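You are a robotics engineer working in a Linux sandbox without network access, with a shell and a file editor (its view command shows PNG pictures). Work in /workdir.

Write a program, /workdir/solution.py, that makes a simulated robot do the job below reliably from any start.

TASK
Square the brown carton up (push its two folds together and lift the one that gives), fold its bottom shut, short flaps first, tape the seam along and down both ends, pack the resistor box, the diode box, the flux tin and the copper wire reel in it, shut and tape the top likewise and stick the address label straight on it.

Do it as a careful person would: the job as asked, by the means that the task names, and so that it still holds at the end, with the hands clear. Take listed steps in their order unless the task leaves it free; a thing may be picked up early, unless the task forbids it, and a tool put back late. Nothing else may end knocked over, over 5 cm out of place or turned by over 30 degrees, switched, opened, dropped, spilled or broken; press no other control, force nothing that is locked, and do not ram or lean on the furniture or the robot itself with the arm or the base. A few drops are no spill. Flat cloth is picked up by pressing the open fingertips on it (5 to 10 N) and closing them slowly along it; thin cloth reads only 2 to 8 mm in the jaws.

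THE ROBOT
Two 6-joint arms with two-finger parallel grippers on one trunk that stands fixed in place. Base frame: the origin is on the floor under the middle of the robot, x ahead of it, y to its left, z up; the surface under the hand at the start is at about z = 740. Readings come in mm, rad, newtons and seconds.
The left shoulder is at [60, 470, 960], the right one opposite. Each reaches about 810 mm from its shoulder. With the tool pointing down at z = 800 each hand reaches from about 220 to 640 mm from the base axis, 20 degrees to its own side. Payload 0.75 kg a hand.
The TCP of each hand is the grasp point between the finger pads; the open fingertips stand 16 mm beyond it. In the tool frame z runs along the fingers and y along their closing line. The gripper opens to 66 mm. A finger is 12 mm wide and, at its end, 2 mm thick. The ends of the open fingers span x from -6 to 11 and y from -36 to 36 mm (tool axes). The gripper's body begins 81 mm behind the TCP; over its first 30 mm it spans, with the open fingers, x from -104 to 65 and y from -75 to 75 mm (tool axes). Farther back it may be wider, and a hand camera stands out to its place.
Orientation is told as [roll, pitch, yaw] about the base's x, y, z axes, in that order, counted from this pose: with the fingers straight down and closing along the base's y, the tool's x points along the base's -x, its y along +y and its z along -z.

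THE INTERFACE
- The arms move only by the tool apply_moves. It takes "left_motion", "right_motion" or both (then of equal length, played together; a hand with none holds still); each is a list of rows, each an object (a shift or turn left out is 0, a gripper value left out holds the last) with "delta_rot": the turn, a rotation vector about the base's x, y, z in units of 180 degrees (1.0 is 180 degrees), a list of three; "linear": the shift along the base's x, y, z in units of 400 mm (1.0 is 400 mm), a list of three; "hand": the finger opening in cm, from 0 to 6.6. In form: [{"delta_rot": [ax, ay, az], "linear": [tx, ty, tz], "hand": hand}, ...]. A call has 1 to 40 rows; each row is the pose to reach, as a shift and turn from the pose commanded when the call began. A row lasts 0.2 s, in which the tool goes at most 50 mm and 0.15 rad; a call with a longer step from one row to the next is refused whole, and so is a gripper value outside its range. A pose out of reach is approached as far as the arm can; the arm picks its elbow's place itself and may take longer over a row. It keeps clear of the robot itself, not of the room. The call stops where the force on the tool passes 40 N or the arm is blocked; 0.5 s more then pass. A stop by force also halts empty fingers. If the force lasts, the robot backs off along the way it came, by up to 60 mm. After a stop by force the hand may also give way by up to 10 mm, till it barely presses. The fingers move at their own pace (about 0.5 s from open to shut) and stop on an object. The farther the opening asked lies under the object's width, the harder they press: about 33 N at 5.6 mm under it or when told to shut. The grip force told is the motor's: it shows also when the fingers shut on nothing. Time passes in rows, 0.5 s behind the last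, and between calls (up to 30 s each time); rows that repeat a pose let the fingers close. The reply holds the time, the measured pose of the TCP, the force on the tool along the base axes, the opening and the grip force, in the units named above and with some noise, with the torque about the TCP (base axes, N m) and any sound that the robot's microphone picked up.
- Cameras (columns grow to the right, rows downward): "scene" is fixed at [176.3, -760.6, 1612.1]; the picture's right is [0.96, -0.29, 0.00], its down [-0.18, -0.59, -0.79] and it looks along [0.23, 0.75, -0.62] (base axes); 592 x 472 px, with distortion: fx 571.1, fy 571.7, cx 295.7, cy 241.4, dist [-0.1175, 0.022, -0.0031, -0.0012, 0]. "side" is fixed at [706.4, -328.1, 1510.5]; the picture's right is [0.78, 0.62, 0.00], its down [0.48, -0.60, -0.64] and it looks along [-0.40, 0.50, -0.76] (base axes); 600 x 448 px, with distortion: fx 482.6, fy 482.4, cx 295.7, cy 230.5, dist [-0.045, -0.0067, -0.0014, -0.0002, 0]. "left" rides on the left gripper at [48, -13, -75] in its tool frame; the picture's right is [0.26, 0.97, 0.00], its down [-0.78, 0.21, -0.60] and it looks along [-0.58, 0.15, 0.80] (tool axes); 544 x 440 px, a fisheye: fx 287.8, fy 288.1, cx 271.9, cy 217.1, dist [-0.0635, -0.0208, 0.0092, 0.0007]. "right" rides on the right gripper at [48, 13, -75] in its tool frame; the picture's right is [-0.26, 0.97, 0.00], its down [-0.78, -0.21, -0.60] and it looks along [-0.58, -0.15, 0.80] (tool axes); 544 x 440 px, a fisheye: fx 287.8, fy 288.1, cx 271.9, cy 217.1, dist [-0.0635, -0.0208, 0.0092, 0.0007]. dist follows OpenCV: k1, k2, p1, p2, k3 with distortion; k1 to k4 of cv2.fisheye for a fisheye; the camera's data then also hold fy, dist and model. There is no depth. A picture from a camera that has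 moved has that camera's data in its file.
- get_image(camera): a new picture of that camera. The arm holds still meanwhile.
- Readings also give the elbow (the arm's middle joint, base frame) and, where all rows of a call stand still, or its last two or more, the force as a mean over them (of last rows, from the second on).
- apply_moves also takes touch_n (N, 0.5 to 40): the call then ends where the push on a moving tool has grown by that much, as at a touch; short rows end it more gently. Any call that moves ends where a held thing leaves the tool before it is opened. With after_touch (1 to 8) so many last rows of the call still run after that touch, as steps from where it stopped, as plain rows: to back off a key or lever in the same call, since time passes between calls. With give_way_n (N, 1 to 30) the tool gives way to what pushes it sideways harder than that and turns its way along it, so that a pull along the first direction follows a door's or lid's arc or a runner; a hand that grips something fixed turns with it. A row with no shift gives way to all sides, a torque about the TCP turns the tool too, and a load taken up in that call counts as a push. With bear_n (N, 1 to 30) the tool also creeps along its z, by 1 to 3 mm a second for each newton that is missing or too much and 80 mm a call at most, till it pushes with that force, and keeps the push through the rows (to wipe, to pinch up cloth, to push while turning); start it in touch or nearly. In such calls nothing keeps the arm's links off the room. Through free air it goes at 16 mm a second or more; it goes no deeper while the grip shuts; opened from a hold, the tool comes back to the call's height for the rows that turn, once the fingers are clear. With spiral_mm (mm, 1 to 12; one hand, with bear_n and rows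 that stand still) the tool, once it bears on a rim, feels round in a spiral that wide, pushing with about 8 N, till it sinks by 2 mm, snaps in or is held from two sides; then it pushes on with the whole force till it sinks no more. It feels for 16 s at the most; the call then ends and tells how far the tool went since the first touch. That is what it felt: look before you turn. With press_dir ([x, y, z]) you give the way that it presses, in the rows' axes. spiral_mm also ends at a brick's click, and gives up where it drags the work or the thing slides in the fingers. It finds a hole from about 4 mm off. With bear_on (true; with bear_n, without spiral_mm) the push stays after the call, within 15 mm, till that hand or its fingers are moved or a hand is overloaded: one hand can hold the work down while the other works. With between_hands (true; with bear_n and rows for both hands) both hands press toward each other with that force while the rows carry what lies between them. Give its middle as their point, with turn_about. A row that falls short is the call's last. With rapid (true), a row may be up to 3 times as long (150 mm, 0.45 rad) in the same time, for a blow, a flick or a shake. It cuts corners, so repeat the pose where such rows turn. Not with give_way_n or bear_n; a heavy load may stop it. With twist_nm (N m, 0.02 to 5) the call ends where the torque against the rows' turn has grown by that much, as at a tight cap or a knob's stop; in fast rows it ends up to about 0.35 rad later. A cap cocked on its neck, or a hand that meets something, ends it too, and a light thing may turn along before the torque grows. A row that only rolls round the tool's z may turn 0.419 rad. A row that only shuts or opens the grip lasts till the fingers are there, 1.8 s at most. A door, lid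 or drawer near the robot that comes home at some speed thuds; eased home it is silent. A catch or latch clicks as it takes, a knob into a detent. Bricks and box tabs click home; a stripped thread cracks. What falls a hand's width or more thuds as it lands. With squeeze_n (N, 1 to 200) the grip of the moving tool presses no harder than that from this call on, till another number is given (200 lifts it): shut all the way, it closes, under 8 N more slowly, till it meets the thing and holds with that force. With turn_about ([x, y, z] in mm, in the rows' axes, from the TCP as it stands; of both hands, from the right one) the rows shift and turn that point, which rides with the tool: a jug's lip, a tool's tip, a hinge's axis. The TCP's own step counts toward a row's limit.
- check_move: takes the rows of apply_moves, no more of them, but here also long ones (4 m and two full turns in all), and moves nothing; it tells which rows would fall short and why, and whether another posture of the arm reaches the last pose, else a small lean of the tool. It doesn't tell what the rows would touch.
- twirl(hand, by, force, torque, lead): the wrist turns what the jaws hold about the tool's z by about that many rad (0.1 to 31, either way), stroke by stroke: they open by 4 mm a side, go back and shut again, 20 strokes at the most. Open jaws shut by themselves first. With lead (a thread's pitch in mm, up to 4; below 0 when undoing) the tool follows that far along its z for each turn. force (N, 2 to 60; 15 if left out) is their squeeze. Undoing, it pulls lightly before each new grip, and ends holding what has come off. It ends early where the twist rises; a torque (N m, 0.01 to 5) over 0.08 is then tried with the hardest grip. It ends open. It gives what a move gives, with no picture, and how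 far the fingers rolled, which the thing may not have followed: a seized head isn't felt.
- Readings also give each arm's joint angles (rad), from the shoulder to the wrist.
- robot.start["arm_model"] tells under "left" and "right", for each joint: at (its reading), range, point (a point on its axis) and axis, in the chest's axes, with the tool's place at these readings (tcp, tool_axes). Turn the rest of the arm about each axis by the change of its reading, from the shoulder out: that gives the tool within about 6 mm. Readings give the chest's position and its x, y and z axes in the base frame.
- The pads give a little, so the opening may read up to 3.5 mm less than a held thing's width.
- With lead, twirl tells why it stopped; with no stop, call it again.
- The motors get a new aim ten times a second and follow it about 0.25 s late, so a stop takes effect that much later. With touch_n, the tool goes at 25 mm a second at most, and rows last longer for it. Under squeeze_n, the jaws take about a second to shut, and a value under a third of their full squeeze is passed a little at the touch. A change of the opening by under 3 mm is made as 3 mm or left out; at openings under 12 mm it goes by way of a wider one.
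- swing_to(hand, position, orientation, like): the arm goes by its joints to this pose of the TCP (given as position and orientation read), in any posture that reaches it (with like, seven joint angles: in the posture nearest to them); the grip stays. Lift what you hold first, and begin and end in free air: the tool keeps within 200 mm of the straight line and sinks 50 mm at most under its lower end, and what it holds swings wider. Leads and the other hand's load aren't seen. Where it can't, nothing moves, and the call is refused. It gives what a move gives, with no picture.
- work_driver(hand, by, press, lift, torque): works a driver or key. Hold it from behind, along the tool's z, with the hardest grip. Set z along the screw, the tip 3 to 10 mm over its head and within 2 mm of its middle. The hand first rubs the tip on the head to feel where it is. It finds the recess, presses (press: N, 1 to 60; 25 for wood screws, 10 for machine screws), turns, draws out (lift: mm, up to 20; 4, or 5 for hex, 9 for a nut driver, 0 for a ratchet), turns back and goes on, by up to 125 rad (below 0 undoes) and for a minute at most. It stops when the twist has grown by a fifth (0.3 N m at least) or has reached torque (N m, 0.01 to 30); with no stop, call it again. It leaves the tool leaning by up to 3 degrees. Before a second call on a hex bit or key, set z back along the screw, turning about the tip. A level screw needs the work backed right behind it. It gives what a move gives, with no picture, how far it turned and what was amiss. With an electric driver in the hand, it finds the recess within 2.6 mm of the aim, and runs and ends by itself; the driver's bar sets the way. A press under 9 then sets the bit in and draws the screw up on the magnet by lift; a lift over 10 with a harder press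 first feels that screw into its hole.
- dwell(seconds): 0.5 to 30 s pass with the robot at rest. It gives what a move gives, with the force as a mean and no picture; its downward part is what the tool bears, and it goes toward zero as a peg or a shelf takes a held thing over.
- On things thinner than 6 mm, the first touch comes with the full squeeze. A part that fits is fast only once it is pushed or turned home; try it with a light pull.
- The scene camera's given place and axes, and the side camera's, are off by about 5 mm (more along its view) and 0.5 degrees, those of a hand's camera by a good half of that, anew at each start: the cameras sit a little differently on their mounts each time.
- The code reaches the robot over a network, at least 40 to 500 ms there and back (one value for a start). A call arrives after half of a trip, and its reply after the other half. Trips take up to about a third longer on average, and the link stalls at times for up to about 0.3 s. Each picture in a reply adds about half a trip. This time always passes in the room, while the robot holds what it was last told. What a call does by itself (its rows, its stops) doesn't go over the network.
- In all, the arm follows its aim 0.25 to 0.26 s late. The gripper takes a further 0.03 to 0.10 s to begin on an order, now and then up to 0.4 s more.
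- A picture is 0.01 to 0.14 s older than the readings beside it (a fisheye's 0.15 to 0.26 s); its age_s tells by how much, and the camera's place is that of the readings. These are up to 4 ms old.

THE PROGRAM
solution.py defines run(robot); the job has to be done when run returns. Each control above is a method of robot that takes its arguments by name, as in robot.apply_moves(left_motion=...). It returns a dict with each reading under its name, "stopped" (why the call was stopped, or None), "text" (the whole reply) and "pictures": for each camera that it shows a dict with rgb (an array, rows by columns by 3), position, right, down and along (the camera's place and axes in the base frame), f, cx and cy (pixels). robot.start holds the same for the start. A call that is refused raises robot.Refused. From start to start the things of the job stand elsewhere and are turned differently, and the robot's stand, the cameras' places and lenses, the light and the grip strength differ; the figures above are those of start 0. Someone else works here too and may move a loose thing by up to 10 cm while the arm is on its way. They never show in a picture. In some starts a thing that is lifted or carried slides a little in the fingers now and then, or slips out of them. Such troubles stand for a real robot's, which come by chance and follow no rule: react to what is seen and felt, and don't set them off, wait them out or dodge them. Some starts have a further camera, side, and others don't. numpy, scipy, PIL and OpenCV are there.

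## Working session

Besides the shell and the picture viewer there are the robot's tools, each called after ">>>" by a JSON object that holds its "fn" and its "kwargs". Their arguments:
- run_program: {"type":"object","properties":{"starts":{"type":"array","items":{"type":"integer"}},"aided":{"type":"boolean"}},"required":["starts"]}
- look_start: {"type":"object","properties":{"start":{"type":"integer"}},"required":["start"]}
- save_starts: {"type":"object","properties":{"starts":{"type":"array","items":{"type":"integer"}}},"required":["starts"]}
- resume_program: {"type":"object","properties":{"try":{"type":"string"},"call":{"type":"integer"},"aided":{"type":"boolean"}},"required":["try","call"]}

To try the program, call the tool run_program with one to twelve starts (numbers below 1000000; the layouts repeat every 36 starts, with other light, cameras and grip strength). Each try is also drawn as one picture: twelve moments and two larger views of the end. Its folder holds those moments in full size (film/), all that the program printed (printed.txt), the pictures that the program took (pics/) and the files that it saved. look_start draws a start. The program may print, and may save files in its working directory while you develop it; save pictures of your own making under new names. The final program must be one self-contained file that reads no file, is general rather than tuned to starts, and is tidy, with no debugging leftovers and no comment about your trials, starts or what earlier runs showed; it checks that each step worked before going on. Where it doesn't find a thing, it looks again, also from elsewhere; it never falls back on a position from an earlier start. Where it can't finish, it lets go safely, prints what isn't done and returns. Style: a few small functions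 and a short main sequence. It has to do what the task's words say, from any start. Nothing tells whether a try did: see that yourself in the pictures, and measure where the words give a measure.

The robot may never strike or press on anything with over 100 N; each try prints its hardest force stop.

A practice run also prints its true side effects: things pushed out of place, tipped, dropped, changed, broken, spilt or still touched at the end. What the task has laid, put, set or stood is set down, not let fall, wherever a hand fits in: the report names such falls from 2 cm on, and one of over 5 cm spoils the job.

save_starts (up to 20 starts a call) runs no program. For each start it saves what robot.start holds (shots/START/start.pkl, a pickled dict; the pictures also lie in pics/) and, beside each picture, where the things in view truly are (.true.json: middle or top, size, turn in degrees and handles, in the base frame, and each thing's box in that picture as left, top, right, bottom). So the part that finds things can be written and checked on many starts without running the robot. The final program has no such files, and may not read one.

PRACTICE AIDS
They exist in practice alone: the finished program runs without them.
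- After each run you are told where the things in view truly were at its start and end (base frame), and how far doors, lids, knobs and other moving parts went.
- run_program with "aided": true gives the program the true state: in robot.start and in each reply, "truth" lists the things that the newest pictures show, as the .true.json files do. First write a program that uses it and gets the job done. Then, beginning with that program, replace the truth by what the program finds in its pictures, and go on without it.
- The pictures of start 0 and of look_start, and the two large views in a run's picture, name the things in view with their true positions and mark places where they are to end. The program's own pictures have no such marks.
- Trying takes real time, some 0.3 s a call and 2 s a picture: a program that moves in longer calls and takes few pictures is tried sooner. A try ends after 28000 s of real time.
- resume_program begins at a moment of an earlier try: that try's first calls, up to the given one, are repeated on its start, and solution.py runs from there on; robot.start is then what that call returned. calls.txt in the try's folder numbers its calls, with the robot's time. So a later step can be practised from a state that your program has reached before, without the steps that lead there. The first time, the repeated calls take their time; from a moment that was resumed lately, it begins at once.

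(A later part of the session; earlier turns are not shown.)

```bash
cd /workdir && cat src/p1_core.py
```

```text
"""Square up, pack, tape and label a carton with two arms and their hand cameras.

Lengths are in mm, forces in N, joint angles in rad and all other angles in degrees.
A pose is a pair (position of the TCP, rotation matrix of the tool) in the base frame.
"""
import contextlib
import itertools

import cv2
import numpy as np
from scipy.spatial.transform import Rotation

HANDS = LEFT, RIGHT = 'left', 'right'
X, Y, Z = np.eye(3)
TABLE = 740.0
DOWN = np.diag([-1.0, 1.0, -1.0])
TIP = np.array([0.0, 0.0, 16.0])
OPEN = 66


class Setback(Exception):
    """A move was stopped or a check failed; the step may be tried again."""


class Unfinished(Exception):
    """A step has failed for good."""


# ---------------------------------------------------------------- geometry

def vec(*values):
    return np.array(values, float)


def norm(v):
    return np.linalg.norm(v, axis=-1)


def sin(angle):
    return np.sin(np.radians(angle))


def cos(angle):
    return np.cos(np.radians(angle))


def turn(axis, angle):
    return cv2.Rodrigues(axis * np.radians(angle))[0]


def turn_between(a, b):
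    return Rotation.from_matrix(b @ a.T).as_rotvec()


def aim(heading, tilt, spin=0):
    """The tool leaning from straight down toward a heading, then spun about its fingers."""
    return turn(Z, heading) @ turn(Y, -tilt) @ DOWN @ turn(Z, spin)


def at(point, R, local=TIP):
    """The pose that puts a point of the tool, by default its tip, on a point of the room."""
    return vec(*point) - R @ local, R


def raised(pose, dz):
    """A pose, or each pose of a station, moved up."""
    if isinstance(pose, dict):
        return {hand: raised(one, dz) for hand, one in pose.items()}
    return pose[0] + dz * Z, pose[1]


def blend(a, b, t):
    return a[0] + (b[0] - a[0]) * t, cv2.Rodrigues(turn_between(a[1], b[1]) * t)[0] @ a[1]


def steps_between(a, b, mm, rad):
    return int(np.ceil(max(1, norm(b[0] - a[0]) / mm, norm(turn_between(a[1], b[1])) / rad)))


class Place:
    """The frame of a thing on the table: its middle, its heading and its shape values."""

    def __init__(self, p, yaw, **shape):
        self.p, self.yaw, self.R, self.shape = vec(*p), yaw, turn(Z, yaw), shape

    def point(self, x, y, z):
        return self.p + self.R @ (x, y, z)

    def pose(self, point, R, local=TIP):
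        return at(self.point(*point), self.R @ R, local)

    def local(self, point):
        return (point - self.p) @ self.R

    def shifted(self, x=0, y=0, z=0, **shape):
        return Place(self.point(x, y, z), self.yaw, **{**self.shape, **shape})


# ---------------------------------------------------------------- the arms' model

SIDE = {LEFT: 1, RIGHT: -1}
SHOULDER = {LEFT: vec(60, 470, 960), RIGHT: vec(60, -470, 960)}
UPPER_ARM, FOREARM, WRIST_TO_TCP = vec(60, 0, 300), 300.0, 199.7
LOW = vec(-3.054, -1.815, 0.035, -3.054, -1.833, -3.054)
HIGH = vec(3.054, 1.222, 3.107, 3.054, 2.199, 3.054)
# How far each joint sags per N m of weight, and how far friction makes it trail.
SAG = vec(0, 3.6, 1.5, 12, 8, 0) / 1000
TRAIL, TRAIL_PER_NM = vec(2.4, 5, 5, 3, 3.5, 2) / 1000, vec(0, 2, 1.3, 0, 0, 0) / 1000
STIFFNESS = vec(130, 260, 260, 60, 60, 30)
# Balls (x, y, z, radius) that cover the gripper's body and cameras, in the tool frame.
BODY = np.array([(-8, y, -91, 22) for y in (-60, -30, 0, 30, 60)]
                + [(x, y, -91, 16) for x in (-25, 12) for y in (-62, 62)]
                + [(55, 0, -85, 24), (30, 0, -95, 20), (-95, 0, -118, 32), (-55, 0, -118, 18),
                   (0, 0, -130, 35), (0, 0, -165, 35)], float)
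FINGER = np.array([(3, 1, 12, 5), (3, 2, -5, 9), (0, 5, -28, 15), (0, 4, -55, 24)], float)


def chain(hand, q):
    """Joint axes, points on them, and the pose, for joint angles q."""
    deg = np.degrees(q) * vec(-SIDE[hand], 1, 1, -SIDE[hand], 1, -SIDE[hand])
    frames = list(itertools.accumulate(map(turn, (Z, Y, Y, Z, Y, Z), deg), np.matmul))
    axes = [F[:, 1] if k in (1, 2, 4) else -SIDE[hand] * F[:, 2] for k, F in enumerate(frames)]
    elbow = SHOULDER[hand] + frames[1] @ UPPER_ARM
    wrist = elbow + frames[2][:, 2] * FOREARM
    points = [SHOULDER[hand]] * 2 + [elbow] + [wrist] * 3
    return np.array(axes), np.array(points), wrist + frames[5][:, 2] * WRIST_TO_TCP, frames[5]


def forward(hand, q):
    return chain(hand, q)[2:]


def inverse(hand, pose, bend=1):
    """Joint angles for a pose, with the wrist bent the way that the sign of bend tells."""
    w = pose[0] - pose[1][:, 2] * WRIST_TO_TCP - SHOULDER[hand]
    heading, out, upper = np.arctan2(w[1], w[0]), norm(w[:2]), norm(UPPER_ARM)
    inner = (upper ** 2 + w @ w - FOREARM ** 2) / (2 * upper * norm(w))
    lean = np.arctan2(out, w[2]) - np.arccos(min(inner, 1))
    q2 = lean - np.arctan2(UPPER_ARM[0], UPPER_ARM[2])
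    q3 = (np.arctan2(out - upper * np.sin(lean), w[2] - upper * np.cos(lean)) - q2) % (2 * np.pi)
    M = (turn(Z, np.degrees(heading)) @ turn(Y, np.degrees(q2 + q3))).T @ pose[1]
    b, s = np.copysign(1, bend), -SIDE[hand]
    return vec(s * heading, q2, q3, s * np.arctan2(b * M[1, 2], b * M[0, 2]),
               b * np.arccos(np.clip(M[2, 2], -1, 1)), s * np.arctan2(b * M[2, 1], -b * M[2, 0]))


def within_reach(hand, pose):
    """The pose, drawn toward the shoulder if the arm would be stretched out for it."""
    out = pose[0] - pose[1][:, 2] * WRIST_TO_TCP - SHOULDER[hand]
    return pose[0] - out * max(0, 1 - 602 / norm(out)), pose[1]


def leeway(q):
    """How far joint angles are from their limits, a straight elbow and a straight wrist."""
    return min((q - LOW).min(), (HIGH - q).min(), q[2] - 0.3, abs(q[4]) - 0.15)


def weight_torques(hand, q):
    axes, points, _, R = chain(hand, q)
    elbow, wrist = points[2:4]
    masses = ((0.8, 0.3 * points[0] + 0.7 * elbow, 1), (0.7, (elbow + wrist) / 2, 2),
              (0.8, wrist + R @ (-8, 0, 91), 4))
    return sum(-9.81e-3 * kg * np.cross(axes, centre - points)[:, 2] * (np.arange(6) <= last)
               for kg, centre, last in masses)


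def hand_balls(pose, width=OPEN):
    finger = FINGER + (0, width / 2, 0, 0)
    balls = np.vstack([BODY, finger, finger * (1, -1, 1, 1)])
    return np.c_[pose[0] + balls[:, :3] @ pose[1].T, balls[:, 3]]


def arm_balls(hand, q):
    axes, points, p, R = chain(hand, q)
    upper = points[2] - points[0]
    corner = points[0] + 0.96 * upper - 0.19 * np.cross(axes[1], upper)
    links = np.vstack([np.linspace(points[3], points[2], 7), corner, (corner + points[0]) / 2])
    return np.vstack([hand_balls((p, R)), np.c_[links, np.full(len(links), 40)]])


# ---------------------------------------------------------------- free paths

# Blocks (middle, axes, half sizes) to travel clear of: all that lies on the table or on the
# robot's plate, the wall on the left, the leaning cards, the robot's rear frame and bases.
ROOM = [(vec(400, 0, 700), np.eye(3), vec(900, 900, 135)),
        (vec(0, 740, 900), np.eye(3), vec(900, 100, 900)),
        (vec(760, 0, 800), turn(Y, 20), vec(100, 900, 280)),
        (vec(-215, 0, 900), np.eye(3), vec(100, 300, 900))]
REST = {LEFT: at((330, 430, 1080), aim(-30, 15)), RIGHT: at((290, -300, 1030), aim(35, 25))}
BASES = [(p - 55 * Z, np.eye(3), vec(70, 70, 90)) for p in SHOULDER.values()]


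def clearance(balls, blocks):
    return min(((norm(np.maximum(abs((balls[:, :3] - p) @ R) - half, 0)) - balls[:, 3]).min()
                for p, R, half in blocks), default=np.inf)


def joint_path(knots, step):
    return np.vstack([np.linspace(a, b, int(abs(b - a).max() / step) + 2)[1:]
                      for a, b in zip(knots, knots[1:])])


def route(room, start, goal):
    """Knots in joint space from start to goal, bent where room(q) tells of too little clearance."""
    def cost(knots):
        return sum(max(0, min(25, *(r - 3 + 40 * abs(q - e).max() for e, r in ends)) - room(q)) ** 2
                   for q in joint_path(knots, 0.1))

    ends, rng = [(start, room(start)), (goal, room(goal))], np.random.default_rng(0)
    best = np.linspace(start, goal, 5)
    lowest = cost(best)
    for _ in range(300):
        if lowest < 10:
            break
        trial = best.copy()
        trial[1:4] += np.outer(rng.integers(0, 2, 3), rng.normal(0, rng.choice((0.05, 0.15, 0.3)), 6))
        price = cost(trial)
        if price < lowest:
            best, lowest = trial, price
    return best


# ---------------------------------------------------------------- moving the arms

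class Arm:
    """One arm. Its goals are true poses; what it is told makes up for offsets, sag and friction."""

    def __init__(self, rig, hand):
        self.rig, self.hand = rig, hand
        self.offsets, self.mount, self.blind, self.table = np.zeros(6), np.zeros(6), None, None
        self.heading, self.learned = np.zeros(6), np.zeros((2, 6))
        self.push, self.lever, self.weight = np.zeros(3), TIP, 0
        self.goal, self.q, self.told = self.pose(), self.joints(), self.reading()

    def read(self, name):
        return self.rig.last[f'{self.hand}_{name}']

    def reading(self):
        return vec(*self.read('position')), Rotation.from_euler('xyz', self.read('orientation')).as_matrix() @ DOWN

    def joints(self):
        return np.delete(self.read('joint angles'), 2)

    def width(self):
        return self.read('gripper_width')

    def pose(self):
        (p, R), q = self.reading(), self.joints()
        (p0, R0), (p1, R1) = forward(self.hand, q), forward(self.hand, q + self.offsets)
        return p + p1 - p0, R1 @ R0.T @ R

    def tip(self, local=TIP):
        p, R = self.pose()
        return p + R @ local

    def error(self):
        """The way to the goal: mm, and rad as mm on a lever of 200."""
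        p, R = self.pose()
        return np.r_[self.goal[0] - p, 200 * turn_between(R, self.goal[1])]

    def order(self, pose):
        """Take a pose as the goal and work out what the motors have to be told for it."""
        pose = within_reach(self.hand, pose)
        q = inverse(self.hand, pose, self.q[4])
        self.heading = np.clip(self.heading + (q - self.q) / 0.004, -1, 1)
        self.learned *= np.exp(-abs(q - self.q).max())
        self.q, self.goal, load = q, pose, weight_torques(self.hand, q)
        axes, points, p, R = chain(self.hand, q)
        work = (np.cross(axes, p + R @ self.lever - points) @ self.push
                + np.cross(axes, p + R @ TIP - points)[:, 2] * self.weight)
        lead = (work / 1000 / STIFFNESS - SAG * load + self.heading * (TRAIL + TRAIL_PER_NM * abs(load))
                + (self.learned[0] * (1 - self.heading) + self.learned[1] * (1 + self.heading)) / 2)
        p1, R1 = forward(self.hand, q - self.offsets + lead)
        return pose[0] + p1 - p, R1 @ R.T @ pose[1]

    def learn(self):
        """Move the edges of each joint's friction band by the error that is left."""
        axes, points, p, _ = chain(self.hand, self.q)
        J = np.vstack([np.cross(axes, p - points).T, 200 * axes.T])
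        miss = J.T @ np.linalg.solve(J @ J.T + 400 * np.eye(6), self.error())
        for j in np.flatnonzero(abs(miss) > 0.0015):
            edge, before = int(miss[j] > 0), self.heading[j]
            self.heading[j] = np.sign(miss[j])
            if before * self.heading[j] > 0.5:
                self.learned[:, j] += miss[j]
            else:
                self.learned[edge, j] += miss[j] / 2
                self.learned[1 - edge, j] += miss[j] * abs(before)
        self.learned = np.clip(self.learned, -0.04, 0.04)

    def swing(self, pose, bend):
        """Go by the joints, which also makes the commanded pose known."""
        self.q, self.heading = inverse(self.hand, pose, bend), np.zeros(6)
        p, R = self.order(pose)
        self.rig.call('swing_to', hand=self.hand, position=list(p), like=list(np.insert(self.q, 2, 0)),
                      orientation=list(Rotation.from_matrix(R @ DOWN).as_euler('xyz')))
        self.told = p, R

    def anchor(self):
        """Stop pushing and take the place where the hand stands as its goal."""
        self.push, self.learned = np.zeros(3), np.zeros((2, 6))
        try:
            self.swing(self.pose(), self.joints()[4])
        except Setback:
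            self.told = self.reading()

    def go(self, *poses, push=None, exact=False, **options):
        if push is not None:
            self.push = vec(*push)
        self.rig.move({self.hand: poses}, **options)
        if exact:
            self.rig.settle(self.hand)

    def shift(self, x=0, y=0, z=0, **options):
        self.go((self.goal[0] + (x, y, z), self.goal[1]), **options)

    def rise(self, height, local=TIP):
        self.shift(z=max(1, height - self.tip(local)[2]), push=(0, 0, 0))

    def grip(self, width, hold=2):
        self.go(self.goal, width=width, hold=hold)

    def gauge(self):
        """A function of joint angles: the clearance from the room, the carton, the other arm and the limits."""
        other, = (arm_balls(arm.hand, arm.q) for arm in self.rig.arms.values() if arm is not self)
        blocks = ROOM + self.rig.blocks

        def room(q):
            balls = arm_balls(self.hand, q)
            apart = norm(balls[:, None, :3] - other[:, :3]) - balls[:, None, 3] - other[:, 3]
            return min(clearance(balls, blocks), clearance(balls[:-2], BASES), apart.min(), 15 + 200 * leeway(q))
        return room

    def travel(self, pose, width=None):
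        """Go through free air."""
        self.push = np.zeros(3)
        goal = inverse(self.hand, pose, self.q[4])
        if abs(goal - self.q).max() > 0.001 or width and abs(width - self.width()) > 3:
            path = joint_path(route(self.gauge(), self.q, goal), 0.13)
            self.go(*[forward(self.hand, q) for q in path], width=width, mm=46, rad=0.14)


class Rig:
    """Both arms, the newest readings and what is known of the things on the table."""

    def __init__(self, robot):
        self.robot, self.last = robot, dict(robot.start)
        self.arms = {hand: Arm(self, hand) for hand in HANDS}
        self.left, self.right = self.arms.values()
        self.carton = self.seen = self.survey = self.label = self.taken = self.corner = None
        self.gun = self.gun_home = self.grip = None
        self.known, self.holding, self.sounds = {}, set(), ''

    @property
    def blocks(self):
        return [block_of(self.carton)] if self.carton else []

    def call(self, name, **arguments):
        try:
            self.last.update(getattr(self.robot, name)(**arguments))
        except self.robot.Refused as refusal:
            raise Setback(f'{name} was refused: {refusal}') from None
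        self.sounds += ''.join(line for line in self.last['text'].split('\n') if 'heard' in line)

    def wait(self, seconds):
        self.call('dwell', seconds=seconds)

    def move(self, paths, width=None, mm=30, rad=0.11, hold=0):
        """Lead hands through their lists of poses together, at mm and rad a row."""
        arms = [self.arms[hand] for hand in paths]
        rows = [[arm.told for arm in arms]]
        for goals in zip(*paths.values()):
            legs = [(arm.goal, goal) for arm, goal in zip(arms, goals)]
            count = max(steps_between(*leg, mm, rad) for leg in legs)
            for i in range(1, count + 1):
                jumps = list(zip(rows[-1], [arm.order(blend(*leg, i / count)) for arm, leg in zip(arms, legs)]))
                parts = max(steps_between(*jump, 48, 0.145) for jump in jumps)
                rows += [[blend(*jump, k / parts) for jump in jumps] for k in range(1, parts + 1)]
        rows = rows[1:] + rows[-1:] * hold
        for i in range(0, len(rows), 40):
            self.send(arms, rows[i:i + 40], width if isinstance(width, dict) else dict.fromkeys(paths, width))

    def send(self, arms, rows, widths):
        motions = {}
        for arm, poses in zip(arms, zip(*rows)):
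            jaws = {} if widths[arm.hand] is None else {'hand': widths[arm.hand] / 10}
            motions[f'{arm.hand}_motion'] = [
                dict(linear=list((p - arm.told[0]) / 400), **jaws,
                     delta_rot=list(turn_between(arm.told[1], R) / np.pi)) for p, R in poses]
            arm.told = poses[-1]
        try:
            self.call('apply_moves', **motions)
            if self.last['stopped'] or 'out of reach' in self.last['text']:
                raise Setback(self.last['stopped'] or 'a pose was out of reach')
        except Setback:
            for arm in self.arms.values():
                arm.anchor()
            raise

    def go(self, *stations, exact=False, **options):
        """Move one hand or both through stations, each given as {hand: pose}."""
        self.move({hand: [station[hand] for station in stations] for hand in stations[0]}, **options)
        if exact:
            self.settle(*stations[0])

    def travel(self, station, width=None):
        """Bring the hands of a station to their poses, and any other free hand to its rest."""
        for hand in sorted(set(HANDS) - self.holding, key=lambda hand: (hand in station, hand)):
            self.arms[hand].travel(station.get(hand, REST[hand]), width if hand in station else None)

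    def settle(self, *hands):
        """Work off what friction has left of the way, in free air."""
        for allowed in (1.5, 1.8, 2.3, 3, 4, 5):
            errors = {hand: self.arms[hand].error() for hand in hands}
            off = [hand for hand, e in errors.items() if max(norm(e[:3]), norm(e[3:]) / 1.6) > allowed]
            if not off:
                return
            for hand in off:
                self.arms[hand].learn()
            self.move({hand: [self.arms[hand].goal] for hand in off}, hold=1)
```

```bash
cd /workdir && sed -n 1,470p src/p4_steps.py
```

```text
# ---------------------------------------------------------------- steps that check themselves

def require(condition, complaint):
    if not condition:
        raise Setback(complaint)


def withdraw(g):
    """Put back the tape gun or a good if one is held, let go of all else and lift both hands clear."""
    for act in (put_gun_back, put_good_back, release, release):
        try:
            act(g)
        except Setback as why:
            print(f'while letting go: {why}')


def release(g):
    g.carton, g.survey = g.carton and g.carton.shifted(), None
    g.holding.clear()
    for arm in g.arms.values():
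        arm.anchor()
        arm.weight = 0
        if arm.gauge()(arm.q) < 10:
            arm.grip(min(OPEN, arm.width() + 15))
            p, R = arm.goal
            arm.go((p - 35 * R[:, 2] + 5 * Z, R), (p - 50 * R[:, 2] + 60 * Z, R), mm=10)
        if arm.q[4] < 0:
            arm.rise(980)
            arm.swing(REST[arm.hand], 1)


def step(name, tries=3):
    """Make a function a step of the job, which is begun afresh after a setback."""
    def decorate(act):
        def attempt(g, *arguments):
            for _ in range(tries):
                try:
                    return act(g, *arguments)
                except Setback as why:
                    print(f'{name.format(*arguments)}: {why}')
                    withdraw(g)
            raise Unfinished(name.format(*arguments))
        return attempt
    return decorate


@step('calibrate the arms')
def calibrate(g):
    views = []
    for hand, poses in CALIBRATION.items():
        for pose in poses:
            g.travel({hand: (vec(*pose[:3]), aim(*pose[3:]))}, OPEN)
            views.append(photograph(g.arms[hand]))
    errors, share = fit_errors(views)
    require(share > 0.25, 'the pictures do not agree')
    for arm, error in zip(g.arms.values(), errors):
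        own = [view for view in views if view.hand == arm.hand]
        arm.offsets, arm.mount = np.split(error, 2)
        arm.blind = blind_spots(own)
        arm.table = table_colour(own, arm.blind)
        arm.anchor()


# ---------------------------------------------------------------- the goods

def grasp(good, heading, tilt):
    """The pose that takes a good from above, across its width, toward its far end."""
    length, width, height = good.shape['size']
    ahead = turn(Z, heading) @ ((length - width) / 3 + 5, 0, height / 2 - 14)
    return at(good.p + ahead, aim(heading, tilt))


def behind(pose):
    """Where the hand looks at what it is to take with this pose."""
    return pose[0] - 110 * pose[1][:, 2] + 10 * Z, pose[1]


def fixtures(g):
    """The label, with the space under it, and its feeder."""
    return [block_of(g.label.shifted(x, 0, -38, size=size)) for x, size in ((0, (114, 76, 76)), (26, (120, 118, 76)))]


def obstacles(g, name):
    return [block_of(g.known[other]) for other in g.known if other != name] + fixtures(g) + g.blocks


def best_grasp(hand, good, blocks):
    """The clearance and the heading and tilt of the grasp that has the most room."""
    length, width, _ = good.shape['size']

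    def room(heading, tilt):
        pose = grasp(good, heading, tilt)
        reach = min(leeway(inverse(hand, near)) for near in (pose, raised(pose, 110), behind(pose)))
        balls = np.vstack([hand_balls(pose, min(OPEN, width + 18)), hand_balls(behind(pose)) + (0, 0, 0, -10)])
        return min(clearance(balls, blocks), 12, 400 * reach - 24)

    headings = good.yaw + np.arange(0, 360, 180 if length > width else 15)
    ways = [(room(*way), *way) for way in itertools.product(headings, (12, 20, 28, 36))]
    return max(ways, key=lambda way: way[0] - abs(way[2] - 20) / 8)


def slide(arm, start, end, force):
    """Press the fingertips on a thing and slide it over the table."""
    way = end[0] - start[0]
    arm.rig.travel({arm.hand: raised(start, 105)}, 20)
    arm.go(raised(start, 20), exact=True)
    arm.go(start, push=-force * Z, mm=5, hold=1)
    arm.go(end, push=force * (0.4 * way / max(norm(way), 20) - Z), mm=8, rad=0.04, hold=1)
    arm.shift(z=100, push=(0, 0, 0))


def draw_out(g, name):
    """Slide a good away from the label if the open fingers would brush that."""
    good, label = g.known[name], g.label
    if max(best_grasp(hand, good, fixtures(g))[0] for hand in HANDS) < 0:
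        top = good.point(0, 0, good.shape['size'][2] / 2 - 2)
        hand, R = max(((hand, aim(label.yaw - 45 * SIDE[hand], 14)) for hand in HANDS),
                      key=lambda way: leeway(inverse(way[0], at(top, way[1]))))
        slide(g.arms[hand], at(top, R), at(top - 35 * label.R[:, 0], R), 6)
        g.survey = None
        find_good(g, name)


def pick(g, arm, name):
    """Lift a good, after a last look from just above it."""
    least = min(0, best_grasp(arm.hand, g.known[name], obstacles(g, name))[0]) - 4
    for _ in range(3):
        before = g.known[name]
        room, heading, tilt = best_grasp(arm.hand, before, obstacles(g, name))
        require(room > least, 'it has been moved to where this hand cannot take it')
        g.travel({arm.hand: behind(grasp(before, heading, tilt))}, OPEN)
        good = find_good(g, name, arm)
        swung = (good.yaw - before.yaw + 90) % 180 - 90
        if norm(good.p - before.p) < 15 and abs(swung) < 12:
            break
    else:
        raise Setback('it does not stay in its place')
    pose, width = grasp(good, heading + swung, tilt), good.shape['size'][1]
    g.survey = None
    arm.go(raised(pose, 80), raised(pose, 40), width=min(OPEN, width + 18), exact=True)
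    arm.go(pose, mm=12)
    require(arm.error()[2] > -9, 'a finger has come down on it')
    g.settle(arm.hand)
    arm.grip(0)
    require(abs(arm.width() - width) < 6, 'it is not in the fingers')
    g.taken = arm, pose
    arm.go(raised(pose, 110))


def set_down(arm, pose, above):
    arm.travel(raised(pose, above))
    arm.go(raised(pose, 45), exact=True)
    arm.go(raised(pose, 1), mm=8, hold=1)
    arm.rig.taken = None
    arm.grip(min(OPEN, arm.width() + 11), hold=3)
    arm.go(raised(pose, 40), mm=10)
    arm.go(raised(pose, above))


def put_good_back(g):
    if g.taken:
        (arm, pose), g.taken = g.taken, None
        if arm.width() > 20:
            arm.rise(950)
            set_down(arm, pose, 110)


def flat_spot(g):
    """Where the flat carton is opened: as far left as the tape gun leaves room for a finger."""
    return Place((368, min(g.gun.p[1] - 280, 288), 745), 0)


def in_the_way(g, points):
    """Whether any point lies under the flat carton, the finger at its right fold or the standing carton."""
    x, y = (points - flat_spot(g).point(0, -185, 0))[:, :2].T
    corner = 46 + 0.3 * abs(points[:, 0] - 342)
    return np.any(((y > -12) | (abs(x) < 22) & (y > -62) | (points[:, 1] > corner)) & (x < 185))


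def is_awkward(g, name):
    """Whether a good is in the way, or hard to take for the left hand, which is to pack it."""
    good = g.known[name]
    return in_the_way(g, outline(good, 0)) or best_grasp(LEFT, good, fixtures(g))[0] < 0


def parking_spot(g, hands, good, toward, others):
    """A hand and the free spot nearest to a point where it can put a good and the left hand can take it."""
    spots = [Place(g.corner + (x, y, good.p[2]), yaw, **good.shape) for x in range(32, 360, 7)
             for y in range(32, 330, 7) for yaw in (-90, -60, -120, -30, 0, 30)]
    for spot in sorted(spots, key=lambda spot: norm(spot.p[:2] - toward) + abs(spot.yaw + 80) / 8):
        rim = np.vstack([outline(spot, 5), spot.p])
        balls = np.c_[rim, np.zeros(len(rim))]
        if ((rim > g.corner).all() and not in_the_way(g, rim) and clearance(balls, others) > 3
                and clearance(balls, g.blocks) > 20 and best_grasp(LEFT, spot, fixtures(g))[0] > 5):
            for hand in hands:
                if best_grasp(hand, spot, others)[0] > 0:
                    return hand, spot
    return None, None


@step('move the {} out of the way')
def park(g, name, toward=None):
    """Returns False if there is no room for the good as yet."""
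    find_goods(g)
    draw_out(g, name)
    good, others = g.known[name], obstacles(g, name)
    room = {hand: min(best_grasp(hand, good, others)[0], 4) for hand in HANDS}
    hands = [hand for hand in HANDS if room[hand] > max(room.values()) - 2]
    hand, spot = parking_spot(g, hands, good, toward or (good.p[0], -150), others)
    if spot and (norm(spot.p - good.p) > 8 or is_awkward(g, name)):
        pick(g, g.arms[hand], name)
        set_down(g.arms[hand], grasp(spot, *best_grasp(hand, spot, others)[1:]), 110)
        require(norm(find_good(g, name).p - spot.p) < 15, 'it is not where it was put')
    return bool(spot)


@step('find the things')
def find_things(g):
    g.gun_home = find_gun(g)
    find_carton(g)
    find_label(g)
    g.corner = np.min([find_good(g, name).p for name in GOODS], axis=0) * (1, 1, 0) - (48, 50, 0)


def clear_table(g):
    """Park the goods that are in the way, and move the others closer together if they need the room."""
    find_things(g)
    for toward in ((480, -150), (480, -20), (280, -150), (480, -150)):
        for other in sorted(GOODS, key=lambda name: norm(g.known[name].p[:2] - toward)):
            if all([park(g, name) for name in GOODS if is_awkward(g, name)]):
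                return
            park(g, other, toward)
    raise Unfinished('make room for the carton')


# ---------------------------------------------------------------- squaring up

def drag(g, flat, goal):
    """Slide the flat carton under pressing fingertips, so far off its middle that it also turns."""
    def turn_left(y):
        lever, way = flat.R @ (0, y, 0), goal.point(0, y, 0) - flat.point(0, y, 0)
        return abs(goal.yaw - flat.yaw - np.cross(lever, way)[2] / 500)

    y = min(range(-140, 141, 10), key=turn_left)
    slide(g.left, flat.pose((0, y, 3), aim(0, 0)), goal.pose((0, y, 3), aim(0, 0)), 10)
    g.carton = goal.shifted(**flat.shape)


def lay_ready(g):
    for _ in range(5):
        flat, goal = find_carton(g), flat_spot(g)
        x, y, _ = goal.local(flat.p)
        if abs(x) < 14 and abs(y) < 8 and abs(flat.yaw) < 5:
            return flat
        drag(g, flat, goal)
    raise Setback('the flat carton does not slide into place')


def fold_cage(floor, hand, y, z, tilt=30, heading=85, grip=9.5):
    """Fingertips a little apart: the rear one is on the table when the front one meets the fold's hinge."""
    if hand == LEFT:
        return floor.pose((0, y, z + 4), aim(-90, tilt - 2, -90), vec(3, -5, 16))
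    return floor.pose((0, y, z + 9.5), aim(heading, tilt, 90), vec(3, grip, 16))


def cage_folds(g, floor):
    """Feel for the table beside both folds and close in on them. Returns each hand's own floor."""
    def cages(out, left, right):
        return {hand: fold_cage(floors[hand], hand, SIDE[hand] * (185 + out), up)
                for hand, up in zip(HANDS, (left, right))}

    def feel(axis):
        for hand, pose in cages(0, 0, 0).items():
            floors[hand] = floors[hand].shifted(*(g.arms[hand].tip() - pose[0] - pose[1] @ TIP) @ floor.R * axis)

    floors = dict.fromkeys(HANDS, floor)
    g.travel(cages(15, 105, 105))
    g.go(cages(12, 20, 20), width={LEFT: 5, RIGHT: 15}, exact=True)
    g.left.push = g.right.push = -4 * Z
    g.go(cages(10, -3, -8), mm=5, hold=1)
    feel(Z)
    for narrower in (12, 9, 9):
        g.left.push, g.right.push = floor.R @ (0, -7, -2), floor.R @ (0, 7, -4)
        g.go(cages(6, -1, -3), cages(-4, -1, -3), mm=4, hold=2)
        if norm(g.left.tip() - g.right.tip()) > 372:
            feel(Y)
            return floors
        g.left.push = g.right.push = -2 * Z
        g.go(cages(14, 0, 0), cages(14, 6, 6), mm=5)
        g.go(cages(12, 6, 6), cages(10, -1, -4), width={LEFT: None, RIGHT: narrower}, mm=4, hold=2)
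    raise Setback('a fingertip slides over its fold')


def press_folds(g, floors, lift, shear, force, left_tilt=30):
    """Push the folds together along their diagonal, the right one lifted. Returns what is short of it."""
    diagonal = norm(vec(220 + 150 * cos(shear), 150 * sin(shear)))
    span = np.sqrt(diagonal ** 2 - lift ** 2)
    along = floors[LEFT].R @ (0, -span, lift) * force / diagonal
    g.left.push, g.right.push = along * (1, 1, 0), -along * (1, 1, 0.5)
    g.go({LEFT: fold_cage(floors[LEFT], LEFT, span - 185, 2 * (lift > 50), left_tilt),
          RIGHT: fold_cage(floors[RIGHT], RIGHT, -185, lift)}, mm=8, hold=1)
    return (g.right.error() - g.left.error())[:3] @ floors[LEFT].R[:, 1]


def pop(g, floors):
    """Lift the right fold and push till the carton gives and stands square."""
    for lift, shear, force in ((24, 2, 4), (24, 2, 10), (24, 2, 14), (24, 2, 19), (45, 18, 10)):
        require(press_folds(g, floors, lift, shear, force) > -13, 'a finger has slipped off its fold')
    require(press_folds(g, floors, 72, 29, 6) < 7, 'neither fold gives')
    for way in ((105, 47, 4, 30), (127, 62, 3, 30), (140, 75, 3, 38), (142, 87, 3, 47)):
        press_folds(g, floors, *way)


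def overfold(g, floor):
    """Lead the right fold over the top to the creases' stop and ease it back."""
    def arc(shear, up=0):
        return fold_cage(floor, RIGHT, -182 - 150 * cos(shear), 150 * sin(shear) - 13 + up,
                         np.interp(shear, (90, 135), (30, 46)), np.interp(shear, (90, 135), (85, 68)),
                         np.interp(shear, (110, 135), (9.5, 3)))

    g.right.go(arc(90), push=(0, 2, -10), hold=1)
    p, R = g.left.goal
    g.left.go((p + (0, 30, 30), R), (p + (0, 75, 200), R), push=(0, 0, 0))
    for shear in (100, 110, 120, 128, 135, 138):
        g.right.go(arc(shear), push=(0, 3, np.interp(shear, (100, 135), (-10, -4))), mm=8)
    g.right.go(*[arc(shear, up) for shear, up in ((125, 6), (110, 9), (100, 10), (90, 12), (82, 12))],
               push=(0, 0, 0), mm=6)
    g.right.shift(-10, -30, 40)


@step('square the carton up')
def square_up(g):
    if find_carton(g).shape['shear'] > 72:
        return
    flat = lay_ready(g)
    floors = cage_folds(g, flat.shifted(z=TABLE - flat.p[2]))
    g.carton = flat.shifted(3, -50, 73, shear=83)
    pop(g, floors)
    overfold(g, floors[RIGHT])
    require(find_carton(g).shape['shear'] > 72, 'it has sprung back')


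def stand_up(g, grip, slant, goal, swivel):
    """Take the upper flap that points at the robot and stand the carton up by it, clear of the label, at the goal."""
    box = g.carton
    jaws = turn(Z, slant) @ np.array([Y, Z, X]).T

    def pose(pitch, along, round_by, lift=15):
        middle = box.p + (goal.p - box.p) * along + Y * np.interp(pitch, (0, 20, 75, 90), (0, 30, 45, 0))
        middle[2] = TABLE + lift + (box.p[2] - TABLE) * cos(pitch) + (goal.p[2] - TABLE) * sin(pitch)
        place = Place(middle, box.yaw + (goal.yaw + swivel - box.yaw) * round_by)
        return place.pose(turn(Y, pitch) @ (grip + 6 * (1 - along) * Z),
                          turn(Y, pitch) @ jaws @ turn(X, 15 * (1 - round_by)))

    p, R = pose(0, 0, 0, 0)
    before = p - 68 * turn(Z, box.yaw + slant) @ X, R
    g.travel({LEFT: raised(before, 45)}, 60)
    g.left.go(before, exact=True)
    g.left.go((p, R), mm=12, exact=True)
    g.left.grip(0)
    require(g.left.width() > 1, 'the flap is not in the fingers')
    g.left.go(*[pose(*way) for way in ((0, 0, 0), (20, 0.15, 0), (40, 0.4, 0.05), (60, 0.7, 0.25), (75, 0.9, 0.5),
                                       (85, 1, 0.75), (90, 1, 1))], mm=15, exact=True)
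    g.left.go(pose(90, 1, 1, -2), mm=5, hold=1)
    g.carton = goal


# ---------------------------------------------------------------- folding the flaps

def on_flap(box, flap, angle, off, R, radius, aside=0):
    """The tip at a radius from a flap's hinge and a distance off its outer face."""
    outward, reach, height = HINGES[flap]
    point = (outward * (reach - radius * sin(angle) + off * cos(angle)) + aside * abs(np.cross(Z, outward))
             + Z * (height + radius * cos(angle) + off * sin(angle)))
    return box.pose(point, R)


def fold(g, station, start, end, width):
    """Push flaps from one angle to another; station(angle, off) gives the hands' poses."""
    g.travel(raised(station(start, 45), 60), width)
    g.go(station(start, 45), station(start, 25), exact=True)
    g.go(*[station(angle, 5) for angle in np.linspace(start, end, 7)], mm=8, hold=10)
    g.go(station(end - 20, 10), station(70, 10), station(45, 10), mm=8)
    g.go(raised(station(30, 35), 50))


def expect(g, **flaps):
    g.carton = g.carton.shifted(**flaps)


def clamp(g, arm):
    """Hold the standing carton by the long flap on this hand's side."""
    box = beside(find_carton(g), arm.hand)
    pose = box.pose((-30, -77, 96), aim(0, 48)) if arm is g.right else box.pose((0, 77, 96), aim(0, 0))
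    arm.travel(raised(pose, 70), 50)
    arm.go(raised(pose, 45), exact=True)
    arm.go(pose, mm=12, exact=True)
    arm.grip(0)
    require(arm.width() > 1, 'the flap is not in the fingers')
    g.holding.add(arm.hand)


def unclamp(g, arm):
    arm.grip(40)
    arm.shift(z=80)
    g.holding.discard(arm.hand)


def crease(g, flap, seconds=5):
    """Straddle a short flap and its wall and squeeze, so that the flap stays down."""
    box, end = g.carton, HINGES[flap][0][0]

    def pose(inward, z):
        return box.pose((end * (109.5 - inward), -22, 47 + z), aim(-90, 10))

    g.travel({LEFT: pose(12, 100)}, OPEN)
    g.left.go(pose(12, 55), exact=True)
    g.left.go(pose(8, 10), pose(3, -27), mm=10, hold=1)
    with contextlib.suppress(Setback):
        g.left.grip(10, hold=5)
    g.wait(seconds)
    g.left.go(pose(3, -27), width=OPEN, hold=3)
    g.left.go(pose(8, 0), pose(10, 25), mm=5)
    g.left.go(pose(10, 100))
    expect(g, **{flap: 94})


@step('stand the carton on its top flaps')
def stand_on_top(g):
    if find_carton(g).shape['lie'] == 'lying':
        stand_up(g, vec(-100, -25, 77), 15, carton_at((382, 186, 866), 32, shear=79), 90)
        g.holding.add(LEFT)
    require(find_carton(g).shape['lie'] == 'standing', 'it has slipped back')


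@step('push the short bottom flaps in')
def push_shorts_singly(g):
    """The open tube would shear, so one hand holds a long flap while the other pushes."""
    if find_carton(g).shape['near'] < 42:
        if LEFT not in g.holding:
            clamp(g, g.left)
        box = beside(g.carton, LEFT)
        fold(g, lambda angle, off: {RIGHT: on_flap(box, 'near', angle, off, aim(20, 50), 58, 50)}, 0, 120, 0)
        g.carton = box.shifted(-4, near=60, shear=87)
        require(find_carton(g).shape['near'] > 42, 'the near one springs back')
    clamp(g, g.right)
    if LEFT in g.holding:
        unclamp(g, g.left)
    expect(g)
    if find_carton(g).shape['far'] < 42:
        box = beside(g.carton, RIGHT)
        fold(g, lambda angle, off: {LEFT: on_flap(box, 'far', angle, off, aim(-90, 20), 58, -48)}, 0, 105, 0)
        expect(g, far=55)
        require(find_carton(g).shape['far'] > 42, 'the far one springs back')
    crease(g, 'far')
    unclamp(g, g.right)


def push_shorts(g, box):
    def station(angle, off):
        radius = np.interp(angle, (0, 60, 100), (62, 58, 48))
        return {LEFT: on_flap(box, 'far', angle, off, aim(0, -10), radius),
                RIGHT: on_flap(box, 'near', angle, off, aim(28, 60), radius)}

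    fold(g, station, min(box.shape['near'], box.shape['far']), 108, 0)
    expect(g, near=max(56, box.shape['near']), far=max(56, box.shape['far']))
```

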